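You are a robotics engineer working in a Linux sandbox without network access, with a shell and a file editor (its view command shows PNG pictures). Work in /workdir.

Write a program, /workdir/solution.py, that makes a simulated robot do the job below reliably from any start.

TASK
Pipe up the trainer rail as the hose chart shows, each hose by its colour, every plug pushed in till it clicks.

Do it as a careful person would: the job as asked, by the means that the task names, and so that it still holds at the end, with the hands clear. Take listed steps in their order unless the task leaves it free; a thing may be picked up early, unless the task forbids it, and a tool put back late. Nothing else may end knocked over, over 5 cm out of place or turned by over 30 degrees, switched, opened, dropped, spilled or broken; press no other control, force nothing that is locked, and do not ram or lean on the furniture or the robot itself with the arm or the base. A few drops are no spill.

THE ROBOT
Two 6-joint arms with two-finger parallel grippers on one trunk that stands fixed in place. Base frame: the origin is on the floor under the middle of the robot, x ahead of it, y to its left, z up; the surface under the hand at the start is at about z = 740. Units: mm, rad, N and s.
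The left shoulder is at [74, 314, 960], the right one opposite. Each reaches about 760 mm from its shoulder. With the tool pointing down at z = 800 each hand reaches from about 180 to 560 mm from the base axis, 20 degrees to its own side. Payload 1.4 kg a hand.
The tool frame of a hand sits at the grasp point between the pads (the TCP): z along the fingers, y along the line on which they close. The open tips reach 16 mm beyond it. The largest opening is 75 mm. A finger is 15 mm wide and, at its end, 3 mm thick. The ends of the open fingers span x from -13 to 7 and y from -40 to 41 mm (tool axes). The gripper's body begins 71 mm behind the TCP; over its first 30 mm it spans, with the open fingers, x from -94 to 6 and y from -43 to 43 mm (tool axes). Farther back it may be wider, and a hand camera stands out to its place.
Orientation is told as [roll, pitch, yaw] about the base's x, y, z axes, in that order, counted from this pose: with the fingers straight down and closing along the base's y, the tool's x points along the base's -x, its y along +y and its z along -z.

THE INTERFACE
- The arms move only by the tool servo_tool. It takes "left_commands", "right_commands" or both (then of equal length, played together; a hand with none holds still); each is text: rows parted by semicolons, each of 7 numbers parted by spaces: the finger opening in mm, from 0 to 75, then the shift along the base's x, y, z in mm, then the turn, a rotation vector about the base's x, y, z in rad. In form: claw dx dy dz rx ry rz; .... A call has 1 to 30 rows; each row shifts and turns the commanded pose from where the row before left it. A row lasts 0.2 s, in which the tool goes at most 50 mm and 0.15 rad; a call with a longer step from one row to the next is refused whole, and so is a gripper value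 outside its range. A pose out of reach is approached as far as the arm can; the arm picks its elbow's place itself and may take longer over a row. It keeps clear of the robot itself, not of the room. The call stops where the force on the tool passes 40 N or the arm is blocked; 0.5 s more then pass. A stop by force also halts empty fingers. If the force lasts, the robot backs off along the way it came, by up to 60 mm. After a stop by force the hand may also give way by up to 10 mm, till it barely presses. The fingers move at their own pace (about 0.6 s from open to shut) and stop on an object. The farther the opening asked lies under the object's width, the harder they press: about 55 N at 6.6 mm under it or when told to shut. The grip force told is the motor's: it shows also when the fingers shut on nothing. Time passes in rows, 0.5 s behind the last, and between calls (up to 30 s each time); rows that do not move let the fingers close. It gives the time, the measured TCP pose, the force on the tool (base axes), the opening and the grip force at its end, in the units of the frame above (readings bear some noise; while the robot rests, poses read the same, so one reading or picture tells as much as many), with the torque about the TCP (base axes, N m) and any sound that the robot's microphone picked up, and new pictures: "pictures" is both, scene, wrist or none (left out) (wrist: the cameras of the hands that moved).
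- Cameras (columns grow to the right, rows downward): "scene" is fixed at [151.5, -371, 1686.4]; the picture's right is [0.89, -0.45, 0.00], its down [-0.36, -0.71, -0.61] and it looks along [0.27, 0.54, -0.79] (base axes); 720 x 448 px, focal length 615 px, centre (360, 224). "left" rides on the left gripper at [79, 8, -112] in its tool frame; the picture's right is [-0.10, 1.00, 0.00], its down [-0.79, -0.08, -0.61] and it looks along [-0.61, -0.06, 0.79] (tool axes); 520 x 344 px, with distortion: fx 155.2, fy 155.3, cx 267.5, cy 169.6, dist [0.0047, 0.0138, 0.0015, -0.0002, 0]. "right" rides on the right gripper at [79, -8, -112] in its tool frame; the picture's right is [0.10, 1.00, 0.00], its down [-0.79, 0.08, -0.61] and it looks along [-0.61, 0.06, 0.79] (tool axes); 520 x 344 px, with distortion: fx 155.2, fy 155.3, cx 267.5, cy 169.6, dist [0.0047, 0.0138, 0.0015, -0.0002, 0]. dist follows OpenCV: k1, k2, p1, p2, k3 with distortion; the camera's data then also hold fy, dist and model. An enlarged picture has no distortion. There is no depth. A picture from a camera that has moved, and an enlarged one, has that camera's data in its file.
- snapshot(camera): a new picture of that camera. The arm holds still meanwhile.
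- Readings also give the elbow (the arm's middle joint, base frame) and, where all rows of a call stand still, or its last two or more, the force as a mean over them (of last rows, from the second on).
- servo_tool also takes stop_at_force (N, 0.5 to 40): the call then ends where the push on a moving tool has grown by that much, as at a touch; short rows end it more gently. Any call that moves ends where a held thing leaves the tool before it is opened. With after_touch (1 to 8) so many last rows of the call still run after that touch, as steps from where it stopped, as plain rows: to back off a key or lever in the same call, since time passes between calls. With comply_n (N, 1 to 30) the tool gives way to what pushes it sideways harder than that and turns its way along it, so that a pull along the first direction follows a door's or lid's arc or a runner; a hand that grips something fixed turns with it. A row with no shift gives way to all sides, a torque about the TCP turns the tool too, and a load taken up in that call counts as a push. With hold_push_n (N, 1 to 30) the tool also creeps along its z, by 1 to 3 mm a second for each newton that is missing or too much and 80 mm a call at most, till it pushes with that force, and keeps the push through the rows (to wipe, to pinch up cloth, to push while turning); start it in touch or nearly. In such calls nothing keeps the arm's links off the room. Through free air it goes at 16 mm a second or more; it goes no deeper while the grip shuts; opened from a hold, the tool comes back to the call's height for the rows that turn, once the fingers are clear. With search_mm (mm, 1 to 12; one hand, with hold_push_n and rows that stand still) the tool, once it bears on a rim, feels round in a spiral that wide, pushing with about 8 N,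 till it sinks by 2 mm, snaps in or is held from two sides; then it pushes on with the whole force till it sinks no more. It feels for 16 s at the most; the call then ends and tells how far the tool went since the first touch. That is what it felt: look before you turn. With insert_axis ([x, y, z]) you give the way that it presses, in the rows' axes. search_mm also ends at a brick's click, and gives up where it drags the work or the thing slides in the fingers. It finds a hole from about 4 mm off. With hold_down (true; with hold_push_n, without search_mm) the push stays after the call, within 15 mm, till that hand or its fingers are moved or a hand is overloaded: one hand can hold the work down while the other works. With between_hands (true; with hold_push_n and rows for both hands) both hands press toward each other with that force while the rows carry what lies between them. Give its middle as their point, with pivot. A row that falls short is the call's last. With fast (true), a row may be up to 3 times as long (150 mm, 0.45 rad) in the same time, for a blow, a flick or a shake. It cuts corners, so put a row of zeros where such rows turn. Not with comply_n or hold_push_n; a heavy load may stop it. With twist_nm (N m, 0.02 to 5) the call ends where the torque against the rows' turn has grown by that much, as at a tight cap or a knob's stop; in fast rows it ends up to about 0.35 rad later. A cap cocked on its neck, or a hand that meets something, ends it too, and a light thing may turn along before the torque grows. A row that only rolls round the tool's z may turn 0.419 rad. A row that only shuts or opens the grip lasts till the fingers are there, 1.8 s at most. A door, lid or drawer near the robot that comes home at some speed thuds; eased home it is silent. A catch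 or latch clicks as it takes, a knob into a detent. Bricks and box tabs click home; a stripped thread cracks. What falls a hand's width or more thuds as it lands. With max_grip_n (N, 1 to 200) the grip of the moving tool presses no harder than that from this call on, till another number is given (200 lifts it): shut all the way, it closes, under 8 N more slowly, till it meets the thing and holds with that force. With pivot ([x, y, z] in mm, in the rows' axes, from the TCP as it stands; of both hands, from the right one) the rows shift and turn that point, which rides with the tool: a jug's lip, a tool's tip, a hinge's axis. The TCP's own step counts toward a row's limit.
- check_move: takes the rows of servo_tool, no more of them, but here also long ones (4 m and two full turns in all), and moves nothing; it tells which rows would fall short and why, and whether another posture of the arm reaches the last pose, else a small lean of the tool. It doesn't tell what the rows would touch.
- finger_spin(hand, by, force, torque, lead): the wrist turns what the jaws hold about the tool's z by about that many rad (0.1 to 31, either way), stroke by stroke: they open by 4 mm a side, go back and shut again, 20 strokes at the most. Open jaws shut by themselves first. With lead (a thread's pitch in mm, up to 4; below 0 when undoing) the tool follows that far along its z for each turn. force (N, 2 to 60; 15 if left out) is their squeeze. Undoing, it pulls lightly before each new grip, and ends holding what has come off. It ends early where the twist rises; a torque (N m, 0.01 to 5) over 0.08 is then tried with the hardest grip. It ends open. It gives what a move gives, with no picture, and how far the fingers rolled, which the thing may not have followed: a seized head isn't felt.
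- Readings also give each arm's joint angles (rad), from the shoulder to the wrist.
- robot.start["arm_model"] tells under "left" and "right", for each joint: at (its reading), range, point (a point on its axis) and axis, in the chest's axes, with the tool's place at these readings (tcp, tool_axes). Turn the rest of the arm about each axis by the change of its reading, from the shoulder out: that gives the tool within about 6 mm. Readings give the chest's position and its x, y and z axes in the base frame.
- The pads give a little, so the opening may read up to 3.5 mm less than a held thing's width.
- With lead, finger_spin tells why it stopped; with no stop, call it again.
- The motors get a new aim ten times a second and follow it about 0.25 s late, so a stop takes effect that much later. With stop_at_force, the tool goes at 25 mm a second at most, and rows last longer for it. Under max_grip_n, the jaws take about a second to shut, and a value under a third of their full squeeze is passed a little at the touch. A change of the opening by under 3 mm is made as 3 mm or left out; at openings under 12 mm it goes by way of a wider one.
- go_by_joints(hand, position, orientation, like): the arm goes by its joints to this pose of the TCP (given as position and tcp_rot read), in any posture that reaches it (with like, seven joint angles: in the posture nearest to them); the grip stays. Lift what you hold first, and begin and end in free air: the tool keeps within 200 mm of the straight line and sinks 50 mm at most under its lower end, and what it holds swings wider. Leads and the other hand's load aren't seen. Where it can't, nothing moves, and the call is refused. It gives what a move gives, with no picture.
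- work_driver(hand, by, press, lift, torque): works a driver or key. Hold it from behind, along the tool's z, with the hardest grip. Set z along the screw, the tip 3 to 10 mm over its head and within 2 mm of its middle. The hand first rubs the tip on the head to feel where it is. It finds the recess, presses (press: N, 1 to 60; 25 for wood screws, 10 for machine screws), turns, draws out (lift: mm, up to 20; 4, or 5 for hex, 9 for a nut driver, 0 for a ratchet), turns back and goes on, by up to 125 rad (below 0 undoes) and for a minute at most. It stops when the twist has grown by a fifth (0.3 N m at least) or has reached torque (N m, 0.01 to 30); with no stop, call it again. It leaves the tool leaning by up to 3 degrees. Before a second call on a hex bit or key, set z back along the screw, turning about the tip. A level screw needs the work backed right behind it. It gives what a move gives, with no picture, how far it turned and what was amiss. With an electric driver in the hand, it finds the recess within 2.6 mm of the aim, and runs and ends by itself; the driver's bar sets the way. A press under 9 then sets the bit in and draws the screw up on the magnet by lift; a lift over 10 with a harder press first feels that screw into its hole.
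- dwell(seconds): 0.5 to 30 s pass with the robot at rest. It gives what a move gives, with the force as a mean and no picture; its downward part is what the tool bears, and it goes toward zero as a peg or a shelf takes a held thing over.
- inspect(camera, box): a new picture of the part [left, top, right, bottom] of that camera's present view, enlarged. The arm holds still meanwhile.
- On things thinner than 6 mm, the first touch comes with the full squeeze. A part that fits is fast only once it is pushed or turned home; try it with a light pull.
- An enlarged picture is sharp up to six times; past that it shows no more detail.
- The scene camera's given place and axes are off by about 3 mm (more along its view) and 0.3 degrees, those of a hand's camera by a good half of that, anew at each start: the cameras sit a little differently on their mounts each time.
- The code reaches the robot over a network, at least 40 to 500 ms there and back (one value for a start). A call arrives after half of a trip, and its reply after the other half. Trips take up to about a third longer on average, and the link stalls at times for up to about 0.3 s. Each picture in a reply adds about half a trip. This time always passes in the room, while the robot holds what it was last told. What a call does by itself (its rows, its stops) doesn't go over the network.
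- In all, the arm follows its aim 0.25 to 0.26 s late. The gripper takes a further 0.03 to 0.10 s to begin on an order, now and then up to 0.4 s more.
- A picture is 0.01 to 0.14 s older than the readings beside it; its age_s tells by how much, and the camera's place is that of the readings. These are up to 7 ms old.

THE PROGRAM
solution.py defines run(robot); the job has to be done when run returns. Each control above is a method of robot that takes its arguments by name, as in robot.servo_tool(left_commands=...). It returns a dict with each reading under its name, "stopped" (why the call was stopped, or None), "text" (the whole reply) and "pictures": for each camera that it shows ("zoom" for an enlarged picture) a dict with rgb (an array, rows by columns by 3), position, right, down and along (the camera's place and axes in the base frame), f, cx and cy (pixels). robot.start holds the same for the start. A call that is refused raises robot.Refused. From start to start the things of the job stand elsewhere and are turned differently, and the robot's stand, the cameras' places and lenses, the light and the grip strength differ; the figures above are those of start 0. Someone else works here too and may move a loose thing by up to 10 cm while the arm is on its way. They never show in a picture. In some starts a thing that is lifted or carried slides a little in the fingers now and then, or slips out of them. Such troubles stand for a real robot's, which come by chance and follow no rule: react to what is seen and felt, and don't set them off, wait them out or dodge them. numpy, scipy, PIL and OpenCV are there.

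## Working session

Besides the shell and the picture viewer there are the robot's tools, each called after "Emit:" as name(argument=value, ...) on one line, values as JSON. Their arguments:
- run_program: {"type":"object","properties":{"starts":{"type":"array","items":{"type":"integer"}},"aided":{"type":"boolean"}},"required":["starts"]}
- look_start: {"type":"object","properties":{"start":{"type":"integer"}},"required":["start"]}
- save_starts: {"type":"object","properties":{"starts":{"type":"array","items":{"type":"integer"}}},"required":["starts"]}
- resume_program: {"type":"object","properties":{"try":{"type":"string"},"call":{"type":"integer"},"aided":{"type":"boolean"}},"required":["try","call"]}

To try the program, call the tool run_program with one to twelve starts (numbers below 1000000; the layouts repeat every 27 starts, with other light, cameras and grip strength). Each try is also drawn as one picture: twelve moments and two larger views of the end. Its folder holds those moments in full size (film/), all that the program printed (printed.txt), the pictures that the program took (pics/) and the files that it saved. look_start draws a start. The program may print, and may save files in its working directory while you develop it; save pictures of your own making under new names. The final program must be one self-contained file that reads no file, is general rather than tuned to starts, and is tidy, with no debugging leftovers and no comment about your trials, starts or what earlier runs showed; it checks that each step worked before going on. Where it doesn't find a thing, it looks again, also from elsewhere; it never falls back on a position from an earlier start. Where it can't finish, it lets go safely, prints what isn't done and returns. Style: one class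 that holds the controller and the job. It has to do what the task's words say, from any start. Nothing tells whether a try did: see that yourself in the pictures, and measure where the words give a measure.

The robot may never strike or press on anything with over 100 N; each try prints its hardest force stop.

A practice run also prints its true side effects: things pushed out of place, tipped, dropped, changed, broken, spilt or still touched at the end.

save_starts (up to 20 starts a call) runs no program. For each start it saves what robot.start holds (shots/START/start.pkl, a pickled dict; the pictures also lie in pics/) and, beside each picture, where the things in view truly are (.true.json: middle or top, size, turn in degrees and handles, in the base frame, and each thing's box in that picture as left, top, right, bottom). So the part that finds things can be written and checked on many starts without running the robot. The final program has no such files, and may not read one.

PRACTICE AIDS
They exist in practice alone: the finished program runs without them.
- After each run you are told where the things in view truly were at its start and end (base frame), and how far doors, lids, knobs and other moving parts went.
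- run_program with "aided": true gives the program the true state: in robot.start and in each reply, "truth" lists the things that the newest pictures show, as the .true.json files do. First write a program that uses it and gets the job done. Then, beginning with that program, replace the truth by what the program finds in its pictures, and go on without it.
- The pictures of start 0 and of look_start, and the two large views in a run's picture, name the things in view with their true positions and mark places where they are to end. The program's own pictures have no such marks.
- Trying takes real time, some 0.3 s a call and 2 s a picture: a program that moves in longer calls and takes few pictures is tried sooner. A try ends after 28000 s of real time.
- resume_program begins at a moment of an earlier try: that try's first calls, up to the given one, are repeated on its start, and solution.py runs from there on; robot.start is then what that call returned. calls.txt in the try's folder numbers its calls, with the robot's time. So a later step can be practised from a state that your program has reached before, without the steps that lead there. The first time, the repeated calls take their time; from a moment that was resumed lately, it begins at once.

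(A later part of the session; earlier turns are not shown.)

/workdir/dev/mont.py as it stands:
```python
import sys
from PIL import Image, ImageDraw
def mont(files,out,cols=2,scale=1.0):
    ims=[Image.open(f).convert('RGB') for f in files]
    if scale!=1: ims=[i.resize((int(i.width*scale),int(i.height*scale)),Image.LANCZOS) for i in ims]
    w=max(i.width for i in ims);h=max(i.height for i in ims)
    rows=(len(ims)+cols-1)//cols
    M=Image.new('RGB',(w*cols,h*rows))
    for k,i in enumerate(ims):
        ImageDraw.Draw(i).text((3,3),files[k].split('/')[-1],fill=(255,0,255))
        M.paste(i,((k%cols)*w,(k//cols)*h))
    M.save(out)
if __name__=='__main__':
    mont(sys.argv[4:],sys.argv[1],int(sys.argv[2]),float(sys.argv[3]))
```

View /workdir/dev/m.png

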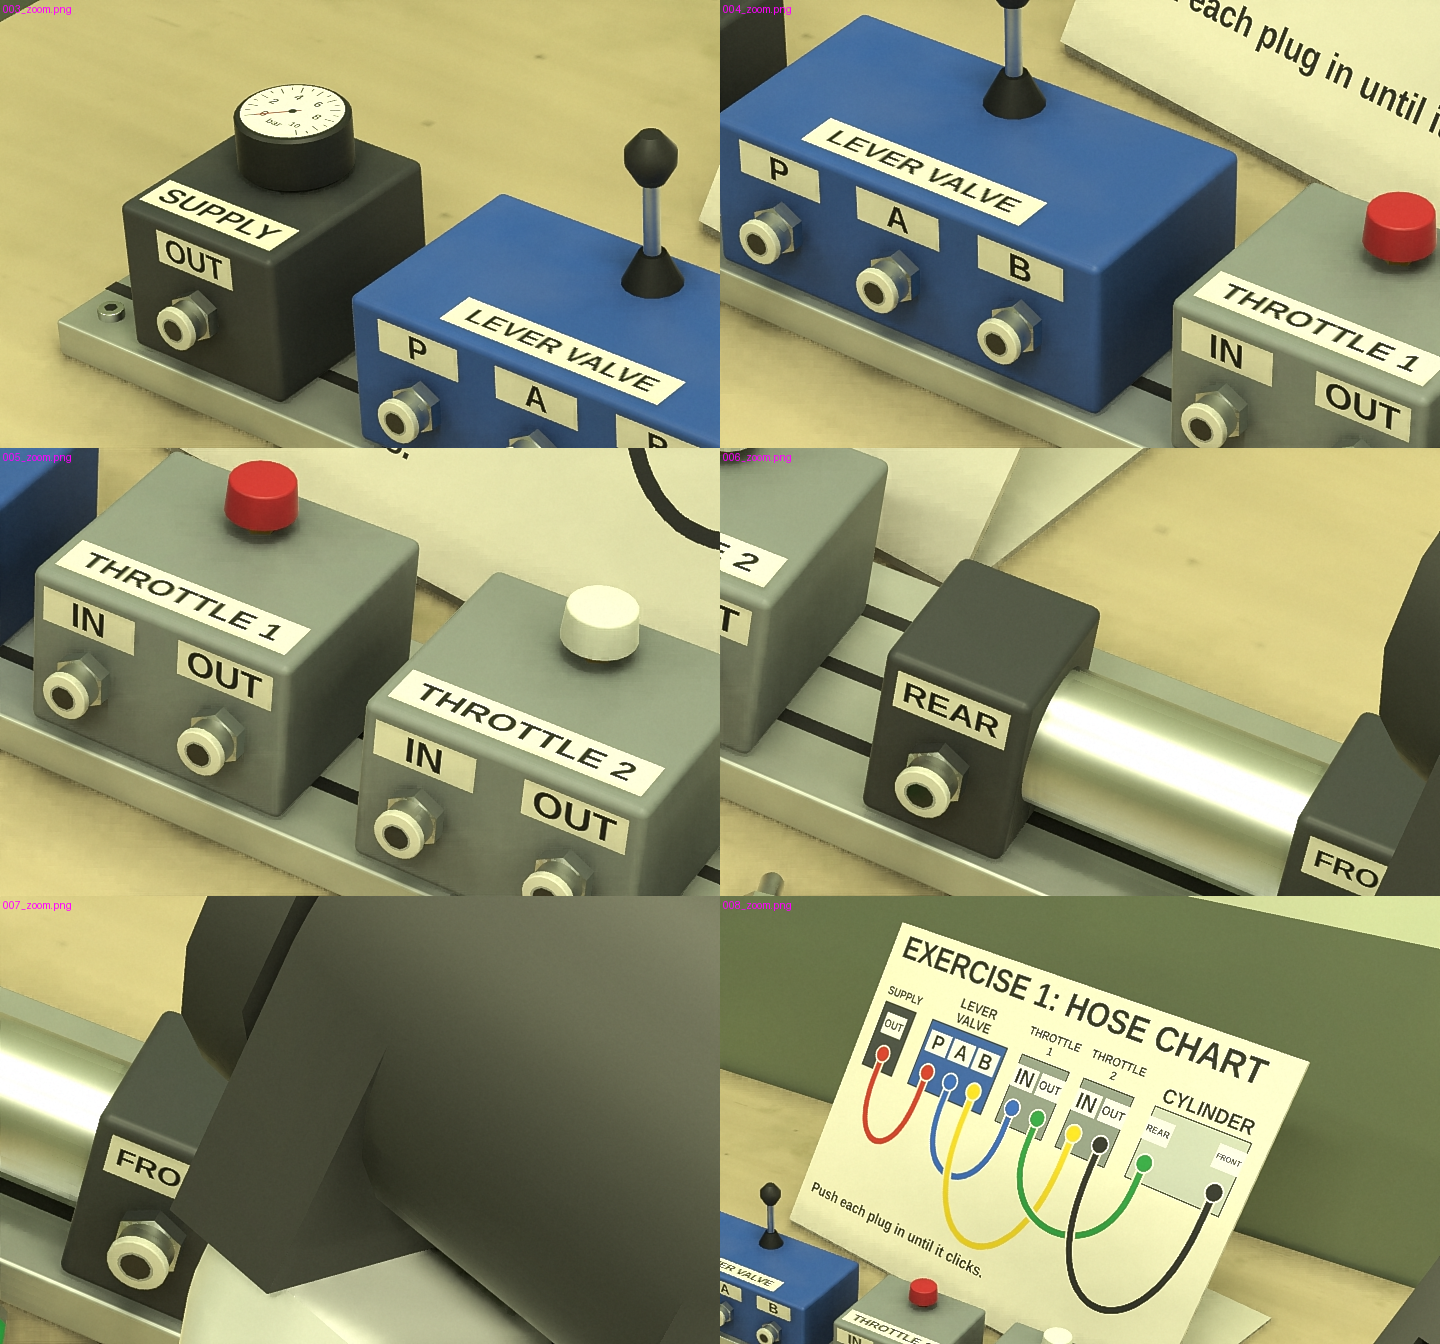

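View /workdir/dev/m2.png

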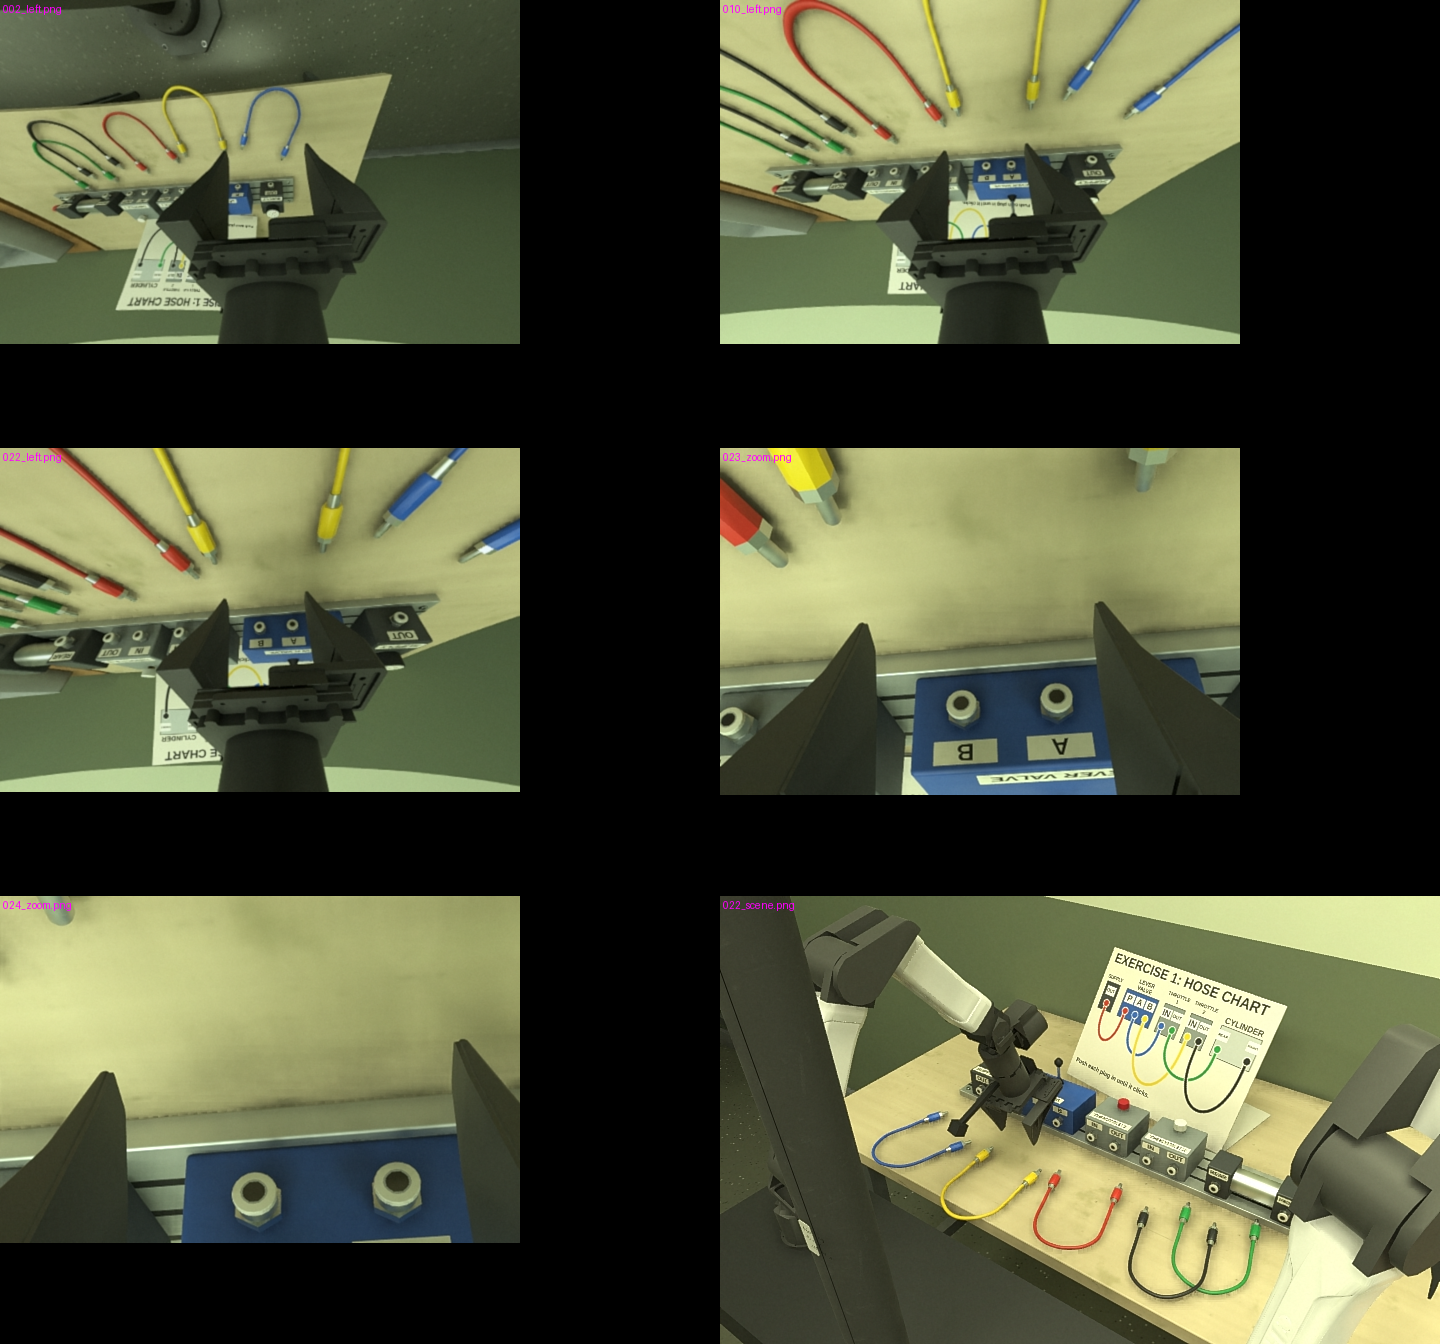

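```bash
cd /workdir; cat > solution.py <<'EOF'
import numpy as np, pickle, os, time
from scipy.spatial.transform import Rotation as Rot
R0=np.diag([-1.,1,-1])
def rot(rpy): return Rot.from_euler('xyz',rpy).as_matrix()
def run(robot):
    log=[('start',robot.start)]
    last=[robot.start]
    def rec(tag,r):
        log.append((tag,r)); 
        if 'left_position' in r: last[0]=r
        return r
    def move(hand,p,rpy,claw=75,pics='none'):
        r=last[0]
        d=np.array(p,float)-np.array(r[hand+'_position'])
        w=Rot.from_matrix(rot(rpy)@rot(r[hand+'_tcp_rot']).T).as_rotvec()
        n=int(max(np.linalg.norm(d)/40,np.linalg.norm(w)/0.12))+1
        rows=';'.join(' '.join('%.4f'%v for v in [claw,*(d/n),*(w/n)]) for i in range(n))
        r=rec('move %s %s %s'%(hand,p,rpy),robot.servo_tool(**{hand+'_commands':rows},pictures=pics))
        print(hand,p,rpy,r[hand+'_position'],r[hand+'_tcp_rot'],r['stopped'])
    move('right',[250,-450,1000],[0,0,0])
    move('left',[250,500,1000],[0,0,0],pics='both')
    for b in ([230,140,350,215],[290,170,410,245],[360,200,480,275],[460,235,580,310],[540,260,660,335],[600,280,720,355],[230,240,350,315],[310,265,430,340],[400,300,520,375]):
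        r=rec('zoom',robot.inspect(camera='scene',box=b))
    for y in (400,330,260,190,120,50):
        move('left',[430,y,830],[0,-0.4,0],claw=75,pics='wrist')
        for b in ([100,90,270,204],[200,110,340,204],[260,90,430,204]):
            rec('zoom',robot.inspect(camera='left',box=b))
    move('left',[250,500,1000],[0,0,0])
    for y in (-250,-180,-110,-40,30,100):
        move('right',[430,y,830],[0,-0.4,0],claw=75,pics='wrist')
        for b in ([100,90,270,204],[200,110,340,204],[260,90,430,204]):
            rec('zoom',robot.inspect(camera='right',box=b))
    pickle.dump(log,open('log.pkl','wb'))
EOF
```

```text
(no output)
```

Emit:
run_program(starts=[4])

```text
start 4: the program ran to its end; ended at 25 s after 60 calls; force stops 0; side effects: none; picture: runs/004_start4/film.png
truly, at the start (base frame, mm): red hose middle [364.0, 77.0, 744.0]; red hose plug middle [440.0, 159.0, 748.0], turned -74.0 degrees; red hose plug middle [472.0, 47.0, 748.0], turned -74.0 degrees; blue hose middle [348.0, 461.0, 744.0]; blue hose plug middle [458.0, 476.0, 748.0], turned -113.0 degrees; blue hose plug middle [412.0, 370.0, 748.0], turned -113.0 degrees; yellow hose middle [325.0, 254.0, 744.0]; yellow hose plug middle [420.0, 312.0, 748.0], turned -90.0 degrees; yellow hose plug middle [420.0, 196.0, 748.0], turned -90.0 degrees; green hose middle [419.0, -154.0, 744.0]; green hose plug middle [497.0, -74.0, 748.0], turned -76.0 degrees; green hose plug middle [526.0, -187.0, 748.0], turned -75.0 degrees; black hose middle [371.0, -103.0, 746.0]; black hose plug middle [447.0, -21.0, 748.0], turned -73.0 degrees; black hose plug middle [478.0, -132.0, 748.0], turned -74.0 degrees
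truly, at the end (base frame, mm): red hose middle [364.0, 77.0, 744.0]; red hose plug middle [440.0, 159.0, 748.0], turned -74.0 degrees; red hose plug middle [472.0, 47.0, 748.0], turned -74.0 degrees; blue hose middle [348.0, 461.0, 744.0]; blue hose plug middle [458.0, 476.0, 748.0], turned -113.0 degrees; blue hose plug middle [412.0, 370.0, 748.0], turned -113.0 degrees; yellow hose middle [325.0, 254.0, 744.0]; yellow hose plug middle [420.0, 312.0, 748.0], turned -90.0 degrees; yellow hose plug middle [420.0, 196.0, 748.0], turned -90.0 degrees; green hose middle [419.0, -154.0, 744.0]; green hose plug middle [497.0, -74.0, 748.0], turned -76.0 degrees; green hose plug middle [526.0, -187.0, 748.0], turned -75.0 degrees; black hose middle [371.0, -103.0, 746.0]; black hose plug middle [447.0, -21.0, 748.0], turned -73.0 degrees; black hose plug middle [478.0, -132.0, 748.0], turned -74.0 degrees; hose chart middle [812.0, 132.0, 873.0], turned -101.0 degrees
right [250, -450, 1000] [0, 0, 0] [249.9, -450.7, 999.0] [-0.007, 0.012, -0.002] None
left [250, 500, 1000] [0, 0, 0] [247.8, 501.4, 999.7] [0.01, 0.009, 0.002] None
left [430, 400, 830] [0, -0.4, 0] [431.9, 400.5, 833.1] [-0.007, -0.414, -0.002] None
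left [430, 330, 830] [0, -0.4, 0] [429.6, 328.8, 825.4] [-0.009, -0.396, -0.002] None
left [430, 260, 830] [0, -0.4, 0] [428.9, 258.9, 830.5] [0.002, -0.396, 0.0] None
left [430, 190, 830] [0, -0.4, 0] [430.8, 190.2, 831.3] [0.002, -0.403, 0.002] None
left [430, 120, 830] [0, -0.4, 0] [429.8, 120.4, 831.5] [-0.002, -0.405, 0.002] None
left [430, 50, 830] [0, -0.4, 0] [430.2, 48.8, 831.0] [0.002, -0.401, -0.003] None
left [250, 500, 1000] [0, 0, 0] [250.7, 499.8, 997.0] [0.005, 0.0, 0.0] None
right [430, -250, 830] [0, -0.4, 0] [429.3, -249.2, 830.9] [0.009, -0.407, 0.0] None
right [430, -180, 830] [0, -0.4, 0] [429.5, -179.2, 830.5] [-0.002, -0.406, 0.003] None
right [430, -110, 830] [0, -0.4, 0] [430.2, -109.7, 831.1] [0.005, -0.396, 0.004] None
right [430, -40, 830] [0, -0.4, 0] [429.8, -41.0, 830.1] [0.002, -0.402, -0.004] None
right [430, 30, 830] [0, -0.4, 0] [430.4, 30.0, 830.0] [-0.004, -0.401, 0.0] None
right [430, 100, 830] [0, -0.4, 0] [430.8, 100.6, 831.1] [-0.002, -0.401, -0.002] None
```

```bash
cd /workdir/runs/004_start4/pics; ls *.png | tr '\n' ' '; python3 /workdir/dev/mont.py /workdir/dev/m.png 2 1 008_zoom.png 009_zoom.png 010_zoom.png 011_zoom.png;  python3 /workdir/dev/mont.py /workdir/dev/m2.png 3 1 014_zoom.png 018_zoom.png 022_zoom.png 026_zoom.png 030_zoom.png 034_zoom.png 039_zoom.png 043_zoom.png 047_zoom.png
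```

```text
000_left.png 000_right.png 000_scene.png 002_left.png 002_scene.png 003_zoom.png 004_zoom.png 005_zoom.png 006_zoom.png 007_zoom.png 008_zoom.png 009_zoom.png 010_zoom.png 011_zoom.png 012_left.png 013_zoom.png 014_zoom.png 015_zoom.png 016_left.png 017_zoom.png 018_zoom.png 019_zoom.png 020_left.png 022_zoom.png 023_zoom.png 024_zoom.png 025_left.png 026_zoom.png 027_zoom.png 028_zoom.png 029_left.png 030_zoom.png 031_zoom.png 032_zoom.png 033_left.png 034_zoom.png 035_zoom.png 036_zoom.png 039_right.png 040_zoom.png 041_zoom.png 042_zoom.png 043_right.png 044_zoom.png 045_zoom.png 046_zoom.png 047_right.png 048_zoom.png 049_zoom.png 050_zoom.png 051_right.png 053_zoom.png 054_zoom.png 055_zoom.png 056_right.png 057_zoom.png 058_zoom.png 059_zoom.png 060_right.png 061_zoom.png 062_zoom.png 063_zoom.png Traceback (most recent call last):
  File "/workdir/dev/mont.py", line 14, in <module>
    mont(sys.argv[4:],sys.argv[1],int(sys.argv[2]),float(sys.argv[3]))
    ~~~~^^^^^^^^^^^^^^^^^^^^^^^^^^^^^^^^^^^^^^^^^^^^^^^^^^^^^^^^^^^^^^
  File "/workdir/dev/mont.py", line 4, in mont
    ims=[Image.open(f).convert('RGB') for f in files]
         ~~~~~~~~~~^^^
    fp = builtins.open(filename, "rb")
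FileNotFoundError: [Errno 2] No such file or directory: '039_zoom.png'
```

View /workdir/dev/m.png

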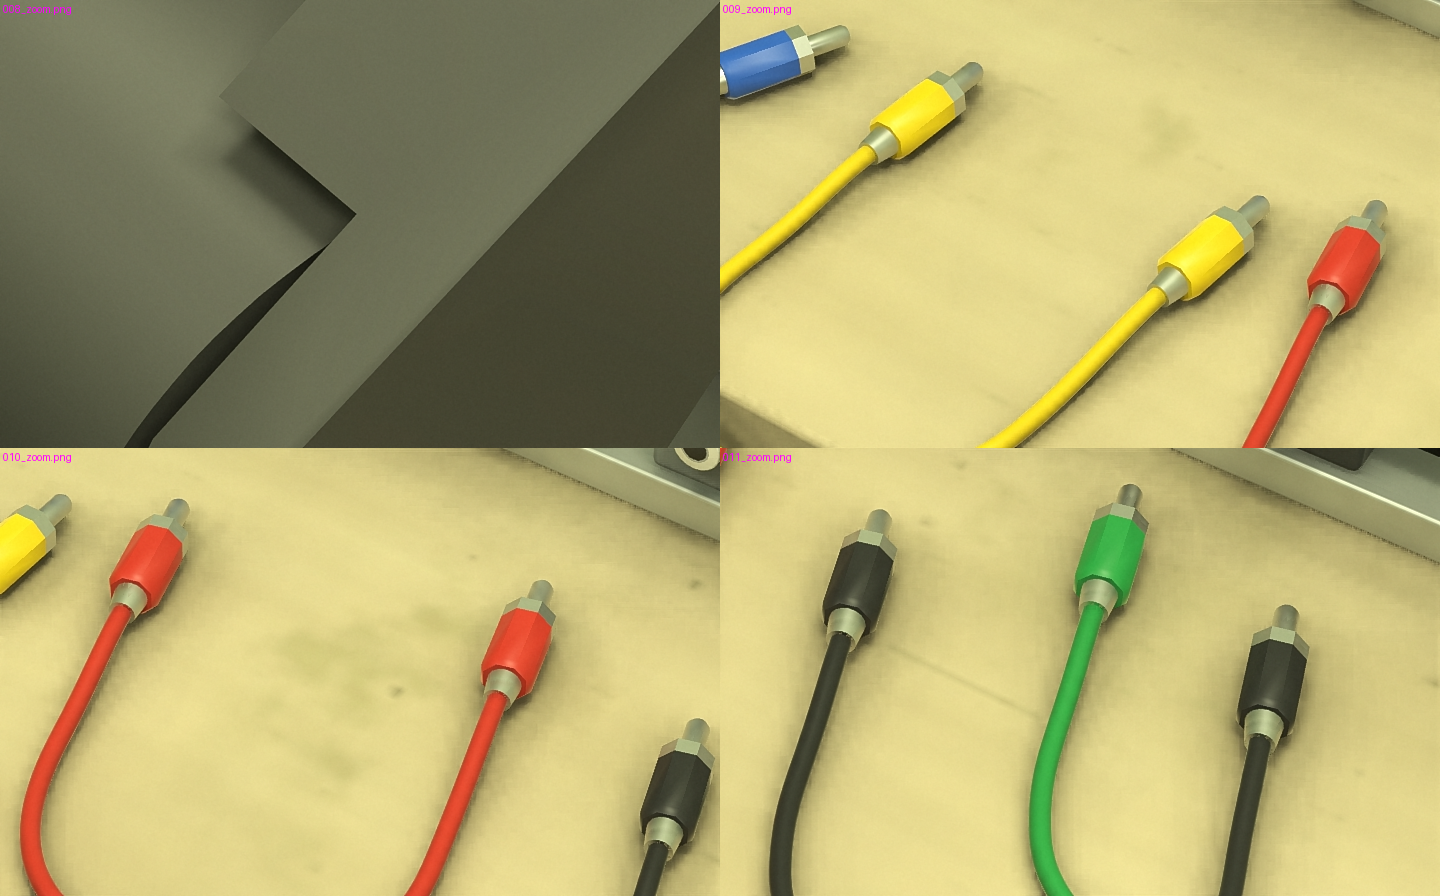

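```bash
cd /workdir; cat > dev/geo.py <<'EOF'
import numpy as np, cv2, pickle, json
from scipy.spatial.transform import Rotation as Rot
def camR(p): 
    R=np.array([p['right'],p['down'],p['along']],float).T
    u,s,vt=np.linalg.svd(R); return u@vt
def proj(p,X,R=None,t=None):
    R=camR(p) if R is None else R; t=np.array(p['position']) if t is None else t
    c=(np.atleast_2d(X)-t)@R
    x=c[:,0]/c[:,2]; y=c[:,1]/c[:,2]
    if 'dist' in p:
        k1,k2,p1,p2,k3=p['dist']; r2=x*x+y*y; g=1+k1*r2+k2*r2*r2+k3*r2**3
        x,y=x*g+2*p1*x*y+p2*(r2+2*x*x), y*g+p1*(r2+2*y*y)+2*p2*x*y
    return np.stack([p['f']*x+p['cx'],p.get('fy',p['f'])*y+p['cy']],1)
def ray(p,uv,R=None):
    R=camR(p) if R is None else R
    uv=np.atleast_2d(uv).astype(float)
    d=np.stack([(uv[:,0]-p['cx'])/p['f'],(uv[:,1]-p['cy'])/p.get('fy',p['f']),np.ones(len(uv))],1)
    return d@R.T
def onz(p,uv,z,R=None,t=None):
    d=ray(p,uv,R); t=np.array(p['position']) if t is None else t
    return t+d*((z-t[2])/d[:,2])[:,None]
def holes(rgb):
    g=cv2.GaussianBlur(rgb.astype(np.float32).mean(2),(0,0),0.8)
    out=[]
    for th in range(60,200,10):
        cs,h=cv2.findContours((g<th).astype(np.uint8),cv2.RETR_LIST,cv2.CHAIN_APPROX_NONE)
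        for c in cs:
            if not 25<len(c)<160: continue
            e=cv2.fitEllipse(c); a=cv2.contourArea(c)
            if abs(a/(np.pi*e[1][0]*e[1][1]/4+1e-6)-1)>0.04 or e[1][0]/e[1][1]<0.4: continue
            t=np.linspace(0,2*np.pi,24,endpoint=False); an=np.radians(e[2])
            def samp(k):
                x=k*e[1][0]/2*np.cos(t); y=k*e[1][1]/2*np.sin(t)
                return cv2.remap(g,(e[0][0]+x*np.cos(an)-y*np.sin(an)).astype(np.float32)[None],(e[0][1]+x*np.sin(an)+y*np.cos(an)).astype(np.float32)[None],cv2.INTER_LINEAR)[0]
            i,o=samp(0.5),samp(1.5)
            if o.min()>i.max()+35: out.append((e[0][0]+.5,e[0][1]+.5,e[1][0],e[1][1],abs(th-(i.mean()+o.mean())/2)))
    out.sort(key=lambda o:o[4]); res=[]
    for o in out:
        if all(np.hypot(o[0]-r[0],o[1]-r[1])>8 for r in res): res.append(o)
    return res
EOF
cd dev; python3 - <<'EOF'
from geo import *
log=pickle.load(open('../runs/004_start4/log.pkl','rb'))
for k,(t,r) in enumerate(log):
    if t=='zoom':
        p=r['pictures']['zoom']
        H=holes(p['rgb'])
        if H: print(k,p['position'],[np.round(onz(p,h[:2],772)[0,:2],1).tolist()+[round(h[3]*((onz(p,h[:2],772)[0]-p['position'])@camR(p)[:,2])/p['f'],1)] for h in H])
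import json
for n in range(40):
    T=json.load(open(f'../shots/{n}/pics/000_scene.true.json'))['things']
    print(n,set(t['foot_top_z'][0] for t in T if 'plug' in t['name']),[ (t['centre'],t['yaw']) for t in T if 'chart' in t['name']],end=';')
EOF
```

```text
3 [-212.6 -333.4 1472.3] [[562.6, 482.0, np.float64(4.2)], [563.3, 452.7, np.float64(8.3)], [562.0, 349.6, np.float64(8.1)]]
4 [-212.6 -333.4 1472.3] [[562.0, 349.5, np.float64(8.1)], [561.4, 298.1, np.float64(8.1)], [560.7, 246.6, np.float64(8.1)], [559.6, 164.5, np.float64(8.1)]]
5 [-212.6 -333.4 1472.3] [[558.9, 113.3, np.float64(8.2)], [558.0, 41.6, np.float64(8.2)], [559.6, 164.5, np.float64(8.2)]]
6 [-212.6 -333.4 1472.3] [[556.3, -91.0, np.float64(8.4)]]
13 [315.8 409.1 904. ] [[546.6, 230.7, np.float64(8.0)], [543.0, 108.7, np.float64(9.0)], [544.3, 154.9, np.float64(8.6)]]
14 [315.8 409.  904. ] [[552.6, 431.6, np.float64(8.5)]]
15 [315.9 408.7 903.8] [[552.1, 431.4, np.float64(8.3)]]
17 [314.6 337.6 898.1] [[555.0, 279.3, np.float64(8.3)], [550.9, 149.4, np.float64(8.8)], [547.5, 35.9, np.float64(8.8)], [549.5, 101.2, np.float64(8.4)]]
18 [314.6 337.7 898.1] [[554.9, 279.2, np.float64(8.3)], [556.4, 331.3, np.float64(8.3)]]
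19 [314.6 337.7 898.1] [[556.6, 331.3, np.float64(8.2)]]
21 [314.  266.4 903.5] [[556.5, 94.7, np.float64(8.9)], [554.8, 25.6, np.float64(9.1)], [559.8, 228.2, np.float64(8.2)], [553.4, -22.4, np.float64(9.1)]]
22 [314.  266.5 903.5] [[561.1, 281.1, np.float64(8.5)], [559.8, 228.0, np.float64(8.7)]]
23 [314.  266.4 903.5] [[565.2, 447.3, np.float64(10.0)], [561.0, 281.1, np.float64(8.5)]]
25 [315.7 197.6 903.6] [[559.7, -109.1, np.float64(9.4)], [561.2, 21.5, np.float64(8.5)], [563.0, 146.6, np.float64(8.3)], [560.7, -29.3, np.float64(9.1)]]
26 [315.7 197.6 903.7] [[564.3, 232.5, np.float64(8.6)], [563.2, 146.4, np.float64(8.5)]]
27 [315.6 197.6 903.7] [[564.2, 232.5, np.float64(8.6)], [565.7, 343.2, np.float64(9.9)]]
29 [314.3 128.  903.5] [[567.3, 95.6, np.float64(8.3)], [566.8, -33.2, np.float64(9.0)], [566.5, -117.2, np.float64(9.3)]]
30 [314.4 128.  903.6] [[567.5, 95.5, np.float64(8.7)], [567.8, 150.2, np.float64(8.8)]]
31 [314.4 128.  903.6] [[567.6, 150.2, np.float64(8.8)], [568.2, 295.3, np.float64(10.2)], [568.5, 352.3, np.float64(10.6)]]
33 [315.   56.6 903.7] [[571.3, 23.4, np.float64(8.8)], [572.8, -249.3, np.float64(9.8)], [571.9, -119.3, np.float64(9.3)]]
34 [315.2  56.8 903.8] [[572.0, 23.6, np.float64(8.8)], [571.5, 101.5, np.float64(9.0)]]
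35 [315.2  56.8 903.9] [[571.8, 101.6, np.float64(9.1)], [570.9, 248.6, np.float64(10.4)], [570.4, 305.6, np.float64(11.1)]]
39 [ 312.3 -257.9  902.7] [[571.1, -215.3, np.float64(9.0)]]
40 [ 312.3 -257.9  902.7] [[581.8, 72.0, np.float64(10.3)], [571.2, -215.2, np.float64(8.9)], [576.2, -78.9, np.float64(9.4)], [579.9, 13.9, np.float64(10.4)]]
42 [ 312.7 -186.8  902.8] [[568.4, -222.5, np.float64(8.8)]]
43 [ 312.8 -186.9  902.8] [[568.7, -222.7, np.float64(9.1)]]
44 [ 312.8 -186.9  902.8] [[582.9, 65.4, np.float64(10.5)], [580.0, 6.2, np.float64(9.6)], [586.8, 149.2, np.float64(10.8)]]
46 [ 314.2 -118.1  904.3] [[563.6, -227.6, np.float64(9.5)]]
47 [ 314.3 -118.2  904.3] [[571.2, -94.6, np.float64(9.2)]]
48 [ 314.3 -118.3  904.3] [[579.6, 55.9, np.float64(9.7)], [571.2, -94.6, np.float64(8.9)], [587.7, 200.7, np.float64(10.5)], [584.4, 139.9, np.float64(10.7)]]
50 [313.3 -48.3 902.8] [[558.9, -232.4, np.float64(10.1)]]
51 [313.3 -48.3 902.8] [[573.5, -12.2, np.float64(9.2)]]
52 [313.3 -48.3 902.8] [[593.2, 290.3, np.float64(11.7)], [586.7, 190.1, np.float64(10.4)], [573.6, -12.0, np.float64(8.9)], [582.7, 129.1, np.float64(9.7)]]
54 [314.3  23.6 902.1] [[571.7, 36.8, np.float64(9.1)], [567.8, -19.8, np.float64(9.1)], [561.8, -107.6, np.float64(9.6)]]
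55 [314.5  23.5 902.2] [[572.2, 36.6, np.float64(8.9)], [568.4, -20.0, np.float64(9.4)]]
56 [314.6  23.4 902.3] [[594.3, 342.0, np.float64(11.6)], [589.8, 277.8, np.float64(11.0)], [572.8, 36.5, np.float64(8.8)]]
58 [314.5  93.4 904. ] [[556.4, -112.2, np.float64(10.5)], [563.1, -27.2, np.float64(9.5)], [573.2, 107.3, np.float64(8.9)]]
59 [314.7  93.2 904.1] [[573.9, 107.0, np.float64(9.0)], [578.2, 165.6, np.float64(9.8)]]
60 [314.8  93.1 904.2] [[574.1, 106.9, np.float64(8.9)], [578.6, 165.6, np.float64(9.4)], [596.2, 390.9, np.float64(11.7)], [591.0, 325.9, np.float64(10.8)], [586.2, 262.9, np.float64(10.2)]]
0 {739.0, 740.0} [];1 {739.0, 740.0} [];2 {739.0, 740.0} [];3 {740.0} [];4 {740.0} [];5 {739.0, 740.0} [];6 {739.0, 740.0} [];7 {739.0, 740.0} [];8 {740.0} [];9 {740.0} [];10 {740.0} [];11 {740.0} [];12 {740.0} [];13 {740.0} [];14 {740.0} [];15 {740.0, 741.0} [];16 {740.0} [];17 {740.0} [];18 {739.0, 740.0} [];19 {740.0} [];20 {740.0} [];21 {739.0, 740.0} [];22 {740.0} [];23 {740.0} [];24 {739.0, 740.0} [];25 {739.0, 740.0} [];26 {740.0} [];27 {739.0, 740.0} [];28 {739.0, 740.0} [];29 {739.0, 740.0} [];30 {740.0} [];31 {740.0} [];32 {739.0, 740.0} [];33 {739.0, 740.0} [];34 {739.0, 740.0} [];35 {740.0} [];36 {740.0} [];37 {740.0} [];38 {740.0} [];39 {740.0} [];
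```

```bash
cd /workdir/dev; cat > ba1.py <<'EOF'
from geo import *
from scipy.optimize import least_squares
log=pickle.load(open('../runs/004_start4/log.pkl','rb'))
Y0=np.array([452.7,349.6,298.1,246.6,164.5,113.3,41.6,-9.5,-91,-215])
views=[]; cur=None
for k,(t,r) in enumerate(log):
    if t!='zoom': 
        cur=dict(tag=t,r=r,pics=[],obs=[]); views.append(cur); continue
    p=r['pictures']['zoom']; cur['pics'].append(p)
    for h in holes(p['rgb']):
        z=772 if p['position'][2]>1200 else 780
        X=onz(p,h[:2],z)[0]; d=h[3]*((X-p['position'])@camR(p)[:,2])/p['f']
        if d<6: continue
        cur['obs'].append((p,np.array(h[:2]),X))
views=[v for v in views if v['obs']]
for v in views:
    ys=np.array([o[2][1] for o in v['obs']]); cy=v['pics'][0]['position'][1]
    best=min(((np.minimum(np.abs(((ys-cy)*s+cy+d)[:,None]-Y0).min(1),15).sum()+abs(d)*0.2,s,d) for s in np.arange(.85,1.1,.01) for d in range(-30,30)))
    v['id']=np.abs(((ys-cy)*best[1]+cy+best[2])[:,None]-Y0).argmin(1)
    print(v['tag'],v['id'],np.round(best,2))
def ports(x): 
    c,s=np.cos(x[2]),np.sin(x[2]); Y=np.r_[0,x[4:13]]
    return np.stack([x[0]-s*Y,x[1]+c*Y,x[3]+0*Y],1)
def res(x):
    P=ports(x); out=[]
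    for i,v in enumerate(views):
        d=x[13+6*i:19+6*i]; sc=v['pics'][0]['position'][2]>1200
        out+=list(d[:3]/(2 if sc else 6))+list(d[3:]/(0.004 if sc else 0.05))
        for (p,uv,_),j in zip(v['obs'],v['id']):
            out+=list((proj(p,P[j],Rot.from_rotvec(d[3:]).as_matrix()@camR(p),p['position']+d[:3])[0]-uv)/0.3)
    return np.array(out)
x=np.r_[563,452,0,776,Y0[1:]-Y0[0],np.zeros(6*len(views))]
s=least_squares(res,x,loss='soft_l1',x_scale='jac'); x=s.x
print(np.round(x[:13],2),np.round(np.diff(np.r_[0,x[4:13]]),2),s.cost)
for i,v in enumerate(views):
    d=x[13+6*i:19+6*i]; print(v['tag'],np.round(d[:3],1),np.round(np.degrees(d[3:]),2))
pickle.dump((x,views),open('ba1.pkl','wb'))
EOF
python3 ba1.py; python3 - <<'EOF'
import json
for n in (4,31):
    print([t['centre'] for t in json.load(open(f'/workdir/shots/{n}/pics/000_scene.true.json'))['things'] if 'plug' in t['name']])
EOF
```

```text
move left [250, 500, 1000] [0, 0, 0] [0 1 1 2 3 4 5 6 4 8] [0.29 1.   0.  ]
move left [430, 400, 830] [0, -0.4, 0] [3 5 4 0 0] [14.19  1.1  20.  ]
move left [430, 330, 830] [0, -0.4, 0] [2 4 6 5 2 1 1] [14.2  1.1 19. ]
move left [430, 260, 830] [0, -0.4, 0] [5 6 3 7 2 3 0 2] [24.75  1.07 17.  ]
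move left [430, 190, 830] [0, -0.4, 0] [8 6 4 7 3 4 3 1] [17.54  1.04 15.  ]
move left [430, 120, 830] [0, -0.4, 0] [5 7 8 5 4 4 2 1] [16.58  1.   14.  ]
move left [430, 50, 830] [0, -0.4, 0] [6 9 8 6 5 5 3 2] [14.83  0.98 15.  ]
move right [430, -250, 830] [0, -0.4, 0] [9 6 9 8 7] [4.75 0.95 5.  ]
move right [430, -180, 830] [0, -0.4, 0] [9 9 6 7 5] [6.6  0.95 4.  ]
move right [430, -110, 830] [0, -0.4, 0] [9 8 6 8 4 5] [13.2   0.93  6.  ]
move right [430, -40, 830] [0, -0.4, 0] [9 7 3 4 7 5] [22.37  0.91  8.  ]
move right [430, 30, 830] [0, -0.4, 0] [6 7 8 6 7 2 3 6] [19.37  0.91  5.  ]
move right [430, 100, 830] [0, -0.4, 0] [8 7 5 5 4 5 4 1 2 3] [36.1  0.9  8. ]
[ 5.4421e+02  4.2531e+02 -1.0000e-02  7.8618e+02 -9.9700e+01 -1.4958e+02
 -1.9937e+02 -2.7903e+02 -3.2877e+02 -3.9838e+02 -4.4804e+02 -5.2756e+02
 -6.4648e+02] [ -99.7   -49.88  -49.79  -79.66  -49.74  -69.61  -49.66  -79.52 -118.91] 22.20813853563873
move left [250, 500, 1000] [0, 0, 0] [ 0.8 -0.  -0.6] [-0.35 -0.01 -0.11]
move left [430, 400, 830] [0, -0.4, 0] [-1.9  3.8  2.8] [-1.49 -1.54 -1.48]
move left [430, 330, 830] [0, -0.4, 0] [-1.9  3.8  2.3] [-1.53 -1.18 -1.68]
move left [430, 260, 830] [0, -0.4, 0] [-2.7  5.1  2.2] [-1.38 -0.75 -1.64]
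move left [430, 190, 830] [0, -0.4, 0] [-3.2  5.3  2.1] [-1.07 -0.47 -1.71]
move left [430, 120, 830] [0, -0.4, 0] [-2.8  6.3  1.5] [-0.75 -0.15 -1.65]
move left [430, 50, 830] [0, -0.4, 0] [-2.2  6.8  0.7] [-0.43  0.2  -1.51]
move right [430, -250, 830] [0, -0.4, 0] [-0.6 -2.6  0. ] [-0.49  0.24  0.71]
move right [430, -180, 830] [0, -0.4, 0] [-0.2 -3.9 -0.2] [-0.82  0.25  0.74]
move right [430, -110, 830] [0, -0.4, 0] [ 0.5 -5.2 -0.5] [-1.08  0.22  0.66]
move right [430, -40, 830] [0, -0.4, 0] [ 1.6 -6.  -1.1] [-1.33  0.23  0.69]
move right [430, 30, 830] [0, -0.4, 0] [ 2.6 -6.8 -1.7] [-1.62  0.17  0.53]
move right [430, 100, 830] [0, -0.4, 0] [ 4.  -7.4 -2.4] [-1.78  0.3   0.61]
[[440.0, 159.0, 748.0], [472.0, 47.0, 748.0], [458.0, 476.0, 748.0], [412.0, 370.0, 748.0], [420.0, 312.0, 748.0], [420.0, 196.0, 748.0], [497.0, -74.0, 748.0], [526.0, -187.0, 748.0], [447.0, -21.0, 748.0], [478.0, -132.0, 748.0]]
[[440.0, 159.0, 748.0], [472.0, 47.0, 748.0], [458.0, 476.0, 748.0], [412.0, 370.0, 748.0], [420.0, 312.0, 748.0], [420.0, 196.0, 748.0], [497.0, -74.0, 748.0], [526.0, -187.0, 748.0], [447.0, -21.0, 748.0], [478.0, -132.0, 748.0]]
```

```bash
cd /workdir/dev; cat > ba2.py <<'EOF'
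from geo import *
from scipy.optimize import least_squares
x,views=pickle.load(open('ba1.pkl','rb'))
PY=-np.array([0,100,150,200,280,330,400,450,530,650.])
def quads(rgb):
    g=cv2.GaussianBlur(rgb.astype(np.float32)[...,:2].mean(2),(0,0),0.7); out=[]
    for th in range(70,240,8):
        cs,h=cv2.findContours((g>th).astype(np.uint8),cv2.RETR_EXTERNAL if 0 else cv2.RETR_LIST,cv2.CHAIN_APPROX_NONE)
        for c in cs:
            a=cv2.contourArea(c)
            if not 500<a<15000: continue
            q=cv2.approxPolyDP(c,2.5,True)
            if len(q)!=4 or not cv2.isContourConvex(q) or abs(cv2.contourArea(q)/a-1)>0.08: continue
            q=q[:,0].astype(float)
            if q.min()<3 or q[:,0].max()>g.shape[1]-4 or q[:,1].max()>g.shape[0]-4: continue
            L=[]
            for i in range(4):
                a0,b0=q[i],q[(i+1)%4]; d=(b0-a0)/np.linalg.norm(b0-a0); n=np.array([-d[1],d[0]])
                P=a0+np.linspace(.15,.85,12)[:,None]*(b0-a0); o=np.arange(-3,3.01,.25)
                S=P[:,None]+o[None,:,None]*n
                v=cv2.remap(g,S[...,0].astype(np.float32),S[...,1].astype(np.float32),cv2.INTER_CUBIC)
                gr=np.abs(np.diff(v,axis=1))**3; off=(gr*(o[1:]+o[:-1])/2).sum(1)/gr.sum(1)
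                E=P+off[:,None]*n; m=E.mean(0); nn=np.linalg.svd(E-m)[2][1]; L.append((nn,nn@m))
            Q=np.array([np.linalg.solve([L[i-1][0],L[i][0]],[L[i-1][1],L[i][1]]) for i in range(4)])+.5
            if all(np.linalg.norm(Q.mean(0)-R.mean(0))>10 for R in out): out.append(Q)
    return out
c,s=np.cos(x[2]),np.sin(x[2]); RR=np.array([[c,-s,0],[s,c,0],[0,0,1]]); O=np.array([x[0],x[1]+1,x[3]])
cams=[]
for i,v in enumerate(views):
    d=x[13+6*i:19+6*i]
    for p in v['pics']:
        R=RR.T@Rot.from_rotvec(d[3:]).as_matrix()@camR(p); t=RR.T@(p['position']+d[:3]-O)
        cams.append((i,p,R,t))
if __name__=='__main__':
  for i,p,R,t in cams:
    for Q in quads(p['rgb']):
        D=ray(p,Q,R); X=t+D*((14-t[0])/D[:,0])[:,None]
        X2=t+D*((34-t[2])/D[:,2])[:,None]
        if X[:,2].mean()<33: print(i,'front',np.round([X[:,1].mean(),np.ptp(X[:,1]),np.sort(X[:,2])[:2].mean(),np.sort(X[:,2])[2:].mean()],1))
        else: print(i,'top',np.round([X2[:,1].mean(),np.ptp(X2[:,1]),np.sort(X2[:,0])[:2].mean(),np.sort(X2[:,0])[2:].mean()],1))
EOF
python3 ba2.py | sort -k2,2 -s | awk 'NR%1==0' | head -90 | column -c 200
```

```text
bash: column: command not found
```

```bash
cd /workdir/dev; python3 ba2.py | sed 's/[][]//g' | sort -k2,2 -k3,3n | paste - - - 
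```

```text
10 front -647.6   34.1   15.3   28.4	8 front -647.5   34.    15.3   28.4	7 front -647.4   33.9   15.3   28.3
7 front -647.4   34.    15.3   28.4	8 front -647.4   34.    15.2   28.3	7 front -614.6   24.8   16.6   33.5
7 front -614.5   24.8   17.1   32.8	8 front -540.    11.1   15.3   28.4	4 front -529.4   36.1   15.4   28.6
5 front -528.9   34.7   15.4   28.6	0 front -528.6   33.9   15.3   28.3	12 front -528.5   34.1   15.4   28.6
9 front -528.5   34.    15.4   28.5	0 front -500.2   18.    -1.3   18.7	9 front -497.7   21.8    2.1   10.8
0 front -496.1   27.5   -1.3   18.7	10 front -487.9   32.6  -11.4   -0.9	10 front -487.8   29.4    1.4   10.1
10 front -487.7   29.4    1.5   10.1	10 front -486.3   29.   -11.4   -0.9	12 front -473.     7.3   12.    40.3
3 front -449.4   34.3   15.8   28.6	4 front -449.4   34.3   15.6   28.5	0 front -449.1   33.9   15.4   28.3
10 front -449.    33.9   15.6   28.4	10 front -449.    33.9   15.7   27.9	11 front -448.2   32.6   15.6   28.6
11 front -448.    32.7   15.4   28.2	2 front -439.5   98.7 -268.1 -186.3	2 front -399.6   34.2   15.6   28.5
3 front -399.6   34.2   15.7   28.5	6 front -399.6   34.3   15.5   28.4	0 front -399.4   33.9   15.4   28.4
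6 front -399.4   34.    15.6   28.5	11 front -399.3   34.    15.5   28.5	12 front -388.1   11.5   15.5   28.5
12 front -387.8   11.6   15.3   28.4	0 front -374.9   12.6   -1.3   14.3	11 front -368.7   21.   -11.3   -0.8
11 front -368.6   21.   -11.4   -1. 	6 front -364.5   23.7  -10.4    0.5	6 front -364.4   19.4   13.5   20.4
6 front -364.4   21.3    2.7   11.6	12 front -361.9   22.3  -11.7   -1.1	12 front -361.7   21.6  -11.4   -0.9
12 front -360.8   19.6    1.5   10.1	1 front -330.1   34.7   15.6   28. 	2 front -330.1   34.6   15.7   28.4
5 front -329.9   34.    15.6   28.3	0 front -329.8   33.9   15.4   28.4	0 front -329.8   34.    15.4   28.3
12 front -329.8   34.    15.5   28.5	5 front -329.8   34.2   15.8   28.4	2 front -283.3   34.4   15.6   28.5
1 front -280.2   34.3   15.7   28.5	4 front -280.2   34.    15.7   28.6	0 front -280.1   34.    15.4   28.4
0 front -280.1   34.    15.4   28.4	4 front -280.1   34.1   15.6   28.4	12 front -280.    34.2   15.6   28.6
5 front -280.    34.    15.7   28.6	5 front -280.    34.    15.9   28.3	12 front -279.9   34.2   15.4   28.4
5 front -254.2    8.9   13.5   27.4	4 front -242.1   25.2  -10.5    0.4	4 front -242.    25.2  -10.6    0.4
4 front -240.7   22.2    2.7   12.2	4 front -240.7   22.2    2.8   11.8	4 front -240.    19.8   13.7   26.8
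4 front -240.    19.9   13.7   28.6	3 front -200.5   34.2   15.6   28.7	0 front -200.4   34.1   15.3   28.4
3 front -200.4   34.3   15.7   28.6	4 front -200.4   34.2   15.6   28.5	4 front -200.4   34.2   15.6   28.7
6 front -200.1   34.3   15.5   28.5	2 front -160.3   16.9   16.2   28.6	2 front -150.7   34.3   15.5   28.7
3 front -150.7   34.3   15.5   28.6	0 front -150.6   34.    15.4   28.4	0 front -150.6   34.1   15.4   28.4
2 front -150.6   34.3   15.5   28.7	3 front -150.6   34.2   15.6   28.7	5 front -150.4   34.3   15.5   28.6
0 front -100.8   34.1   15.4   28.4	0 front -100.8   34.1   15.4   28.4	2 front -100.8   34.3   15.5   28.6
2 front -100.8   34.3   15.5   28.7	5 front -100.5   34.4   15.5   28.6	4 front -96.8  32.4  15.5  28.6
1 front -95.9  24.9  15.5  28.7	1 front -95.8  25.   15.6  28.5	2 front -84.8  51.9 -44.4 -41.6
2 front -59.1  24.3 -11.5  -0.9	2 front -59.   24.2 -11.4  -1. 	2 front -59.   24.5   1.3  10. 
2 front -59.   24.6   1.3   9.9	1 front -47.5  25.8 -10.8   0.1	1 front -47.3  25.3   2.5  11.5
1 front -47.   24.1 -10.8   0.2	9 front -4.963e+02  2.420e+01 -1.100e+01 -3.000e-01	9 front -4.944e+02  2.910e+01 -1.110e+01 -3.000e-01
6 front -3.645e+02  2.360e+01 -1.050e+01  3.000e-01	1 front -1.1 34.4 15.5 28.4	0 front -1.  34.2 15.4 28.5
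1 front -0.9 34.3 15.7 28.7	3 front -0.7 34.4 15.5 28.7	0 top -564.4   24.1    4.6   23. 
0 top -501.4   14.    23.7   29.3	0 top -499.4   20.9   29.3   48.2	0 top -424.7   83.6   19.2   35.2
6 top -332.5   29.8   18.4   35. 	6 top -332.5   30.    19.4   35.2	0 top -305.5   83.7   19.2   35.2
5 top -304.9   83.7   19.3   35.6	1 top -304.    84.9   18.8   35.6	3 top -153.    86.7   18.8   34.9
3 top -152.9   86.8   19.2   36. 	0 top -151.4   89.9   19.2   35.3	0 top -151.3   90.    19.2   35.3
5 top -132.1   58.5   18.8   35.6	0 top -1.9 60.2 19.2 35.4	1 top -1.5 60.4 18.3 35.5
1 top -1.3 60.3 19.6 35.5	3 top  4.1 55.6 18.9 35.6	
```

```bash
cd /workdir/dev; cat > rect.py <<'EOF'
from ba2 import *
def rect(sel,f,ur,vr,s):
    u=np.arange(ur[0],ur[1],np.sign(ur[1]-ur[0])/s); v=np.arange(vr[0],vr[1],np.sign(vr[1]-vr[0])/s)
    U,V=np.meshgrid(u,v); X=f(U.ravel(),V.ravel()); out=np.zeros(U.shape+(3,),np.uint8)
    for i,p,R,t in cams:
        if i not in sel: continue
        uv=(proj(p,X,R,t)-.5).reshape(U.shape+(2,)).astype(np.float32)
        im=cv2.remap(p['rgb'],uv[...,0],uv[...,1],cv2.INTER_LINEAR); m=(im.sum(2)>0)&(out.sum(2)==0)
        out[m]=im[m]
    for a in range(-1000,1000,10):
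        x=int(round((a-ur[0])*np.sign(ur[1]-ur[0])*s)); y=int(round((a-vr[0])*np.sign(vr[1]-vr[0])*s))
        if 0<=x<len(u):
            out[::4,x]=(255,0,255)
            if a%50==0: cv2.putText(out,str(a),(x,10),0,.4,(255,0,255))
        if 0<=y<len(v):
            out[y,::4]=(255,0,255); cv2.putText(out,str(a),(0,y),0,.3,(255,0,255))
    return out
A=rect([0],lambda u,v:np.stack([14+0*u,u,v],1),(80,-400),(60,-70),3)
B=rect([0],lambda u,v:np.stack([v,u,34+0*u],1),(80,-400),(110,0),3)
C=rect([7,8],lambda u,v:np.stack([14+0*u,u,v],1),(-380,-860),(60,-70),3)
D=rect([1,2],lambda u,v:np.stack([14+0*u,u,v],1),(80,-400),(30,-70),3)
cv2.imwrite('m.png',np.vstack([A,B,C,D])[...,::-1])
EOF
python3 rect.py
```

```text
(no output)
```

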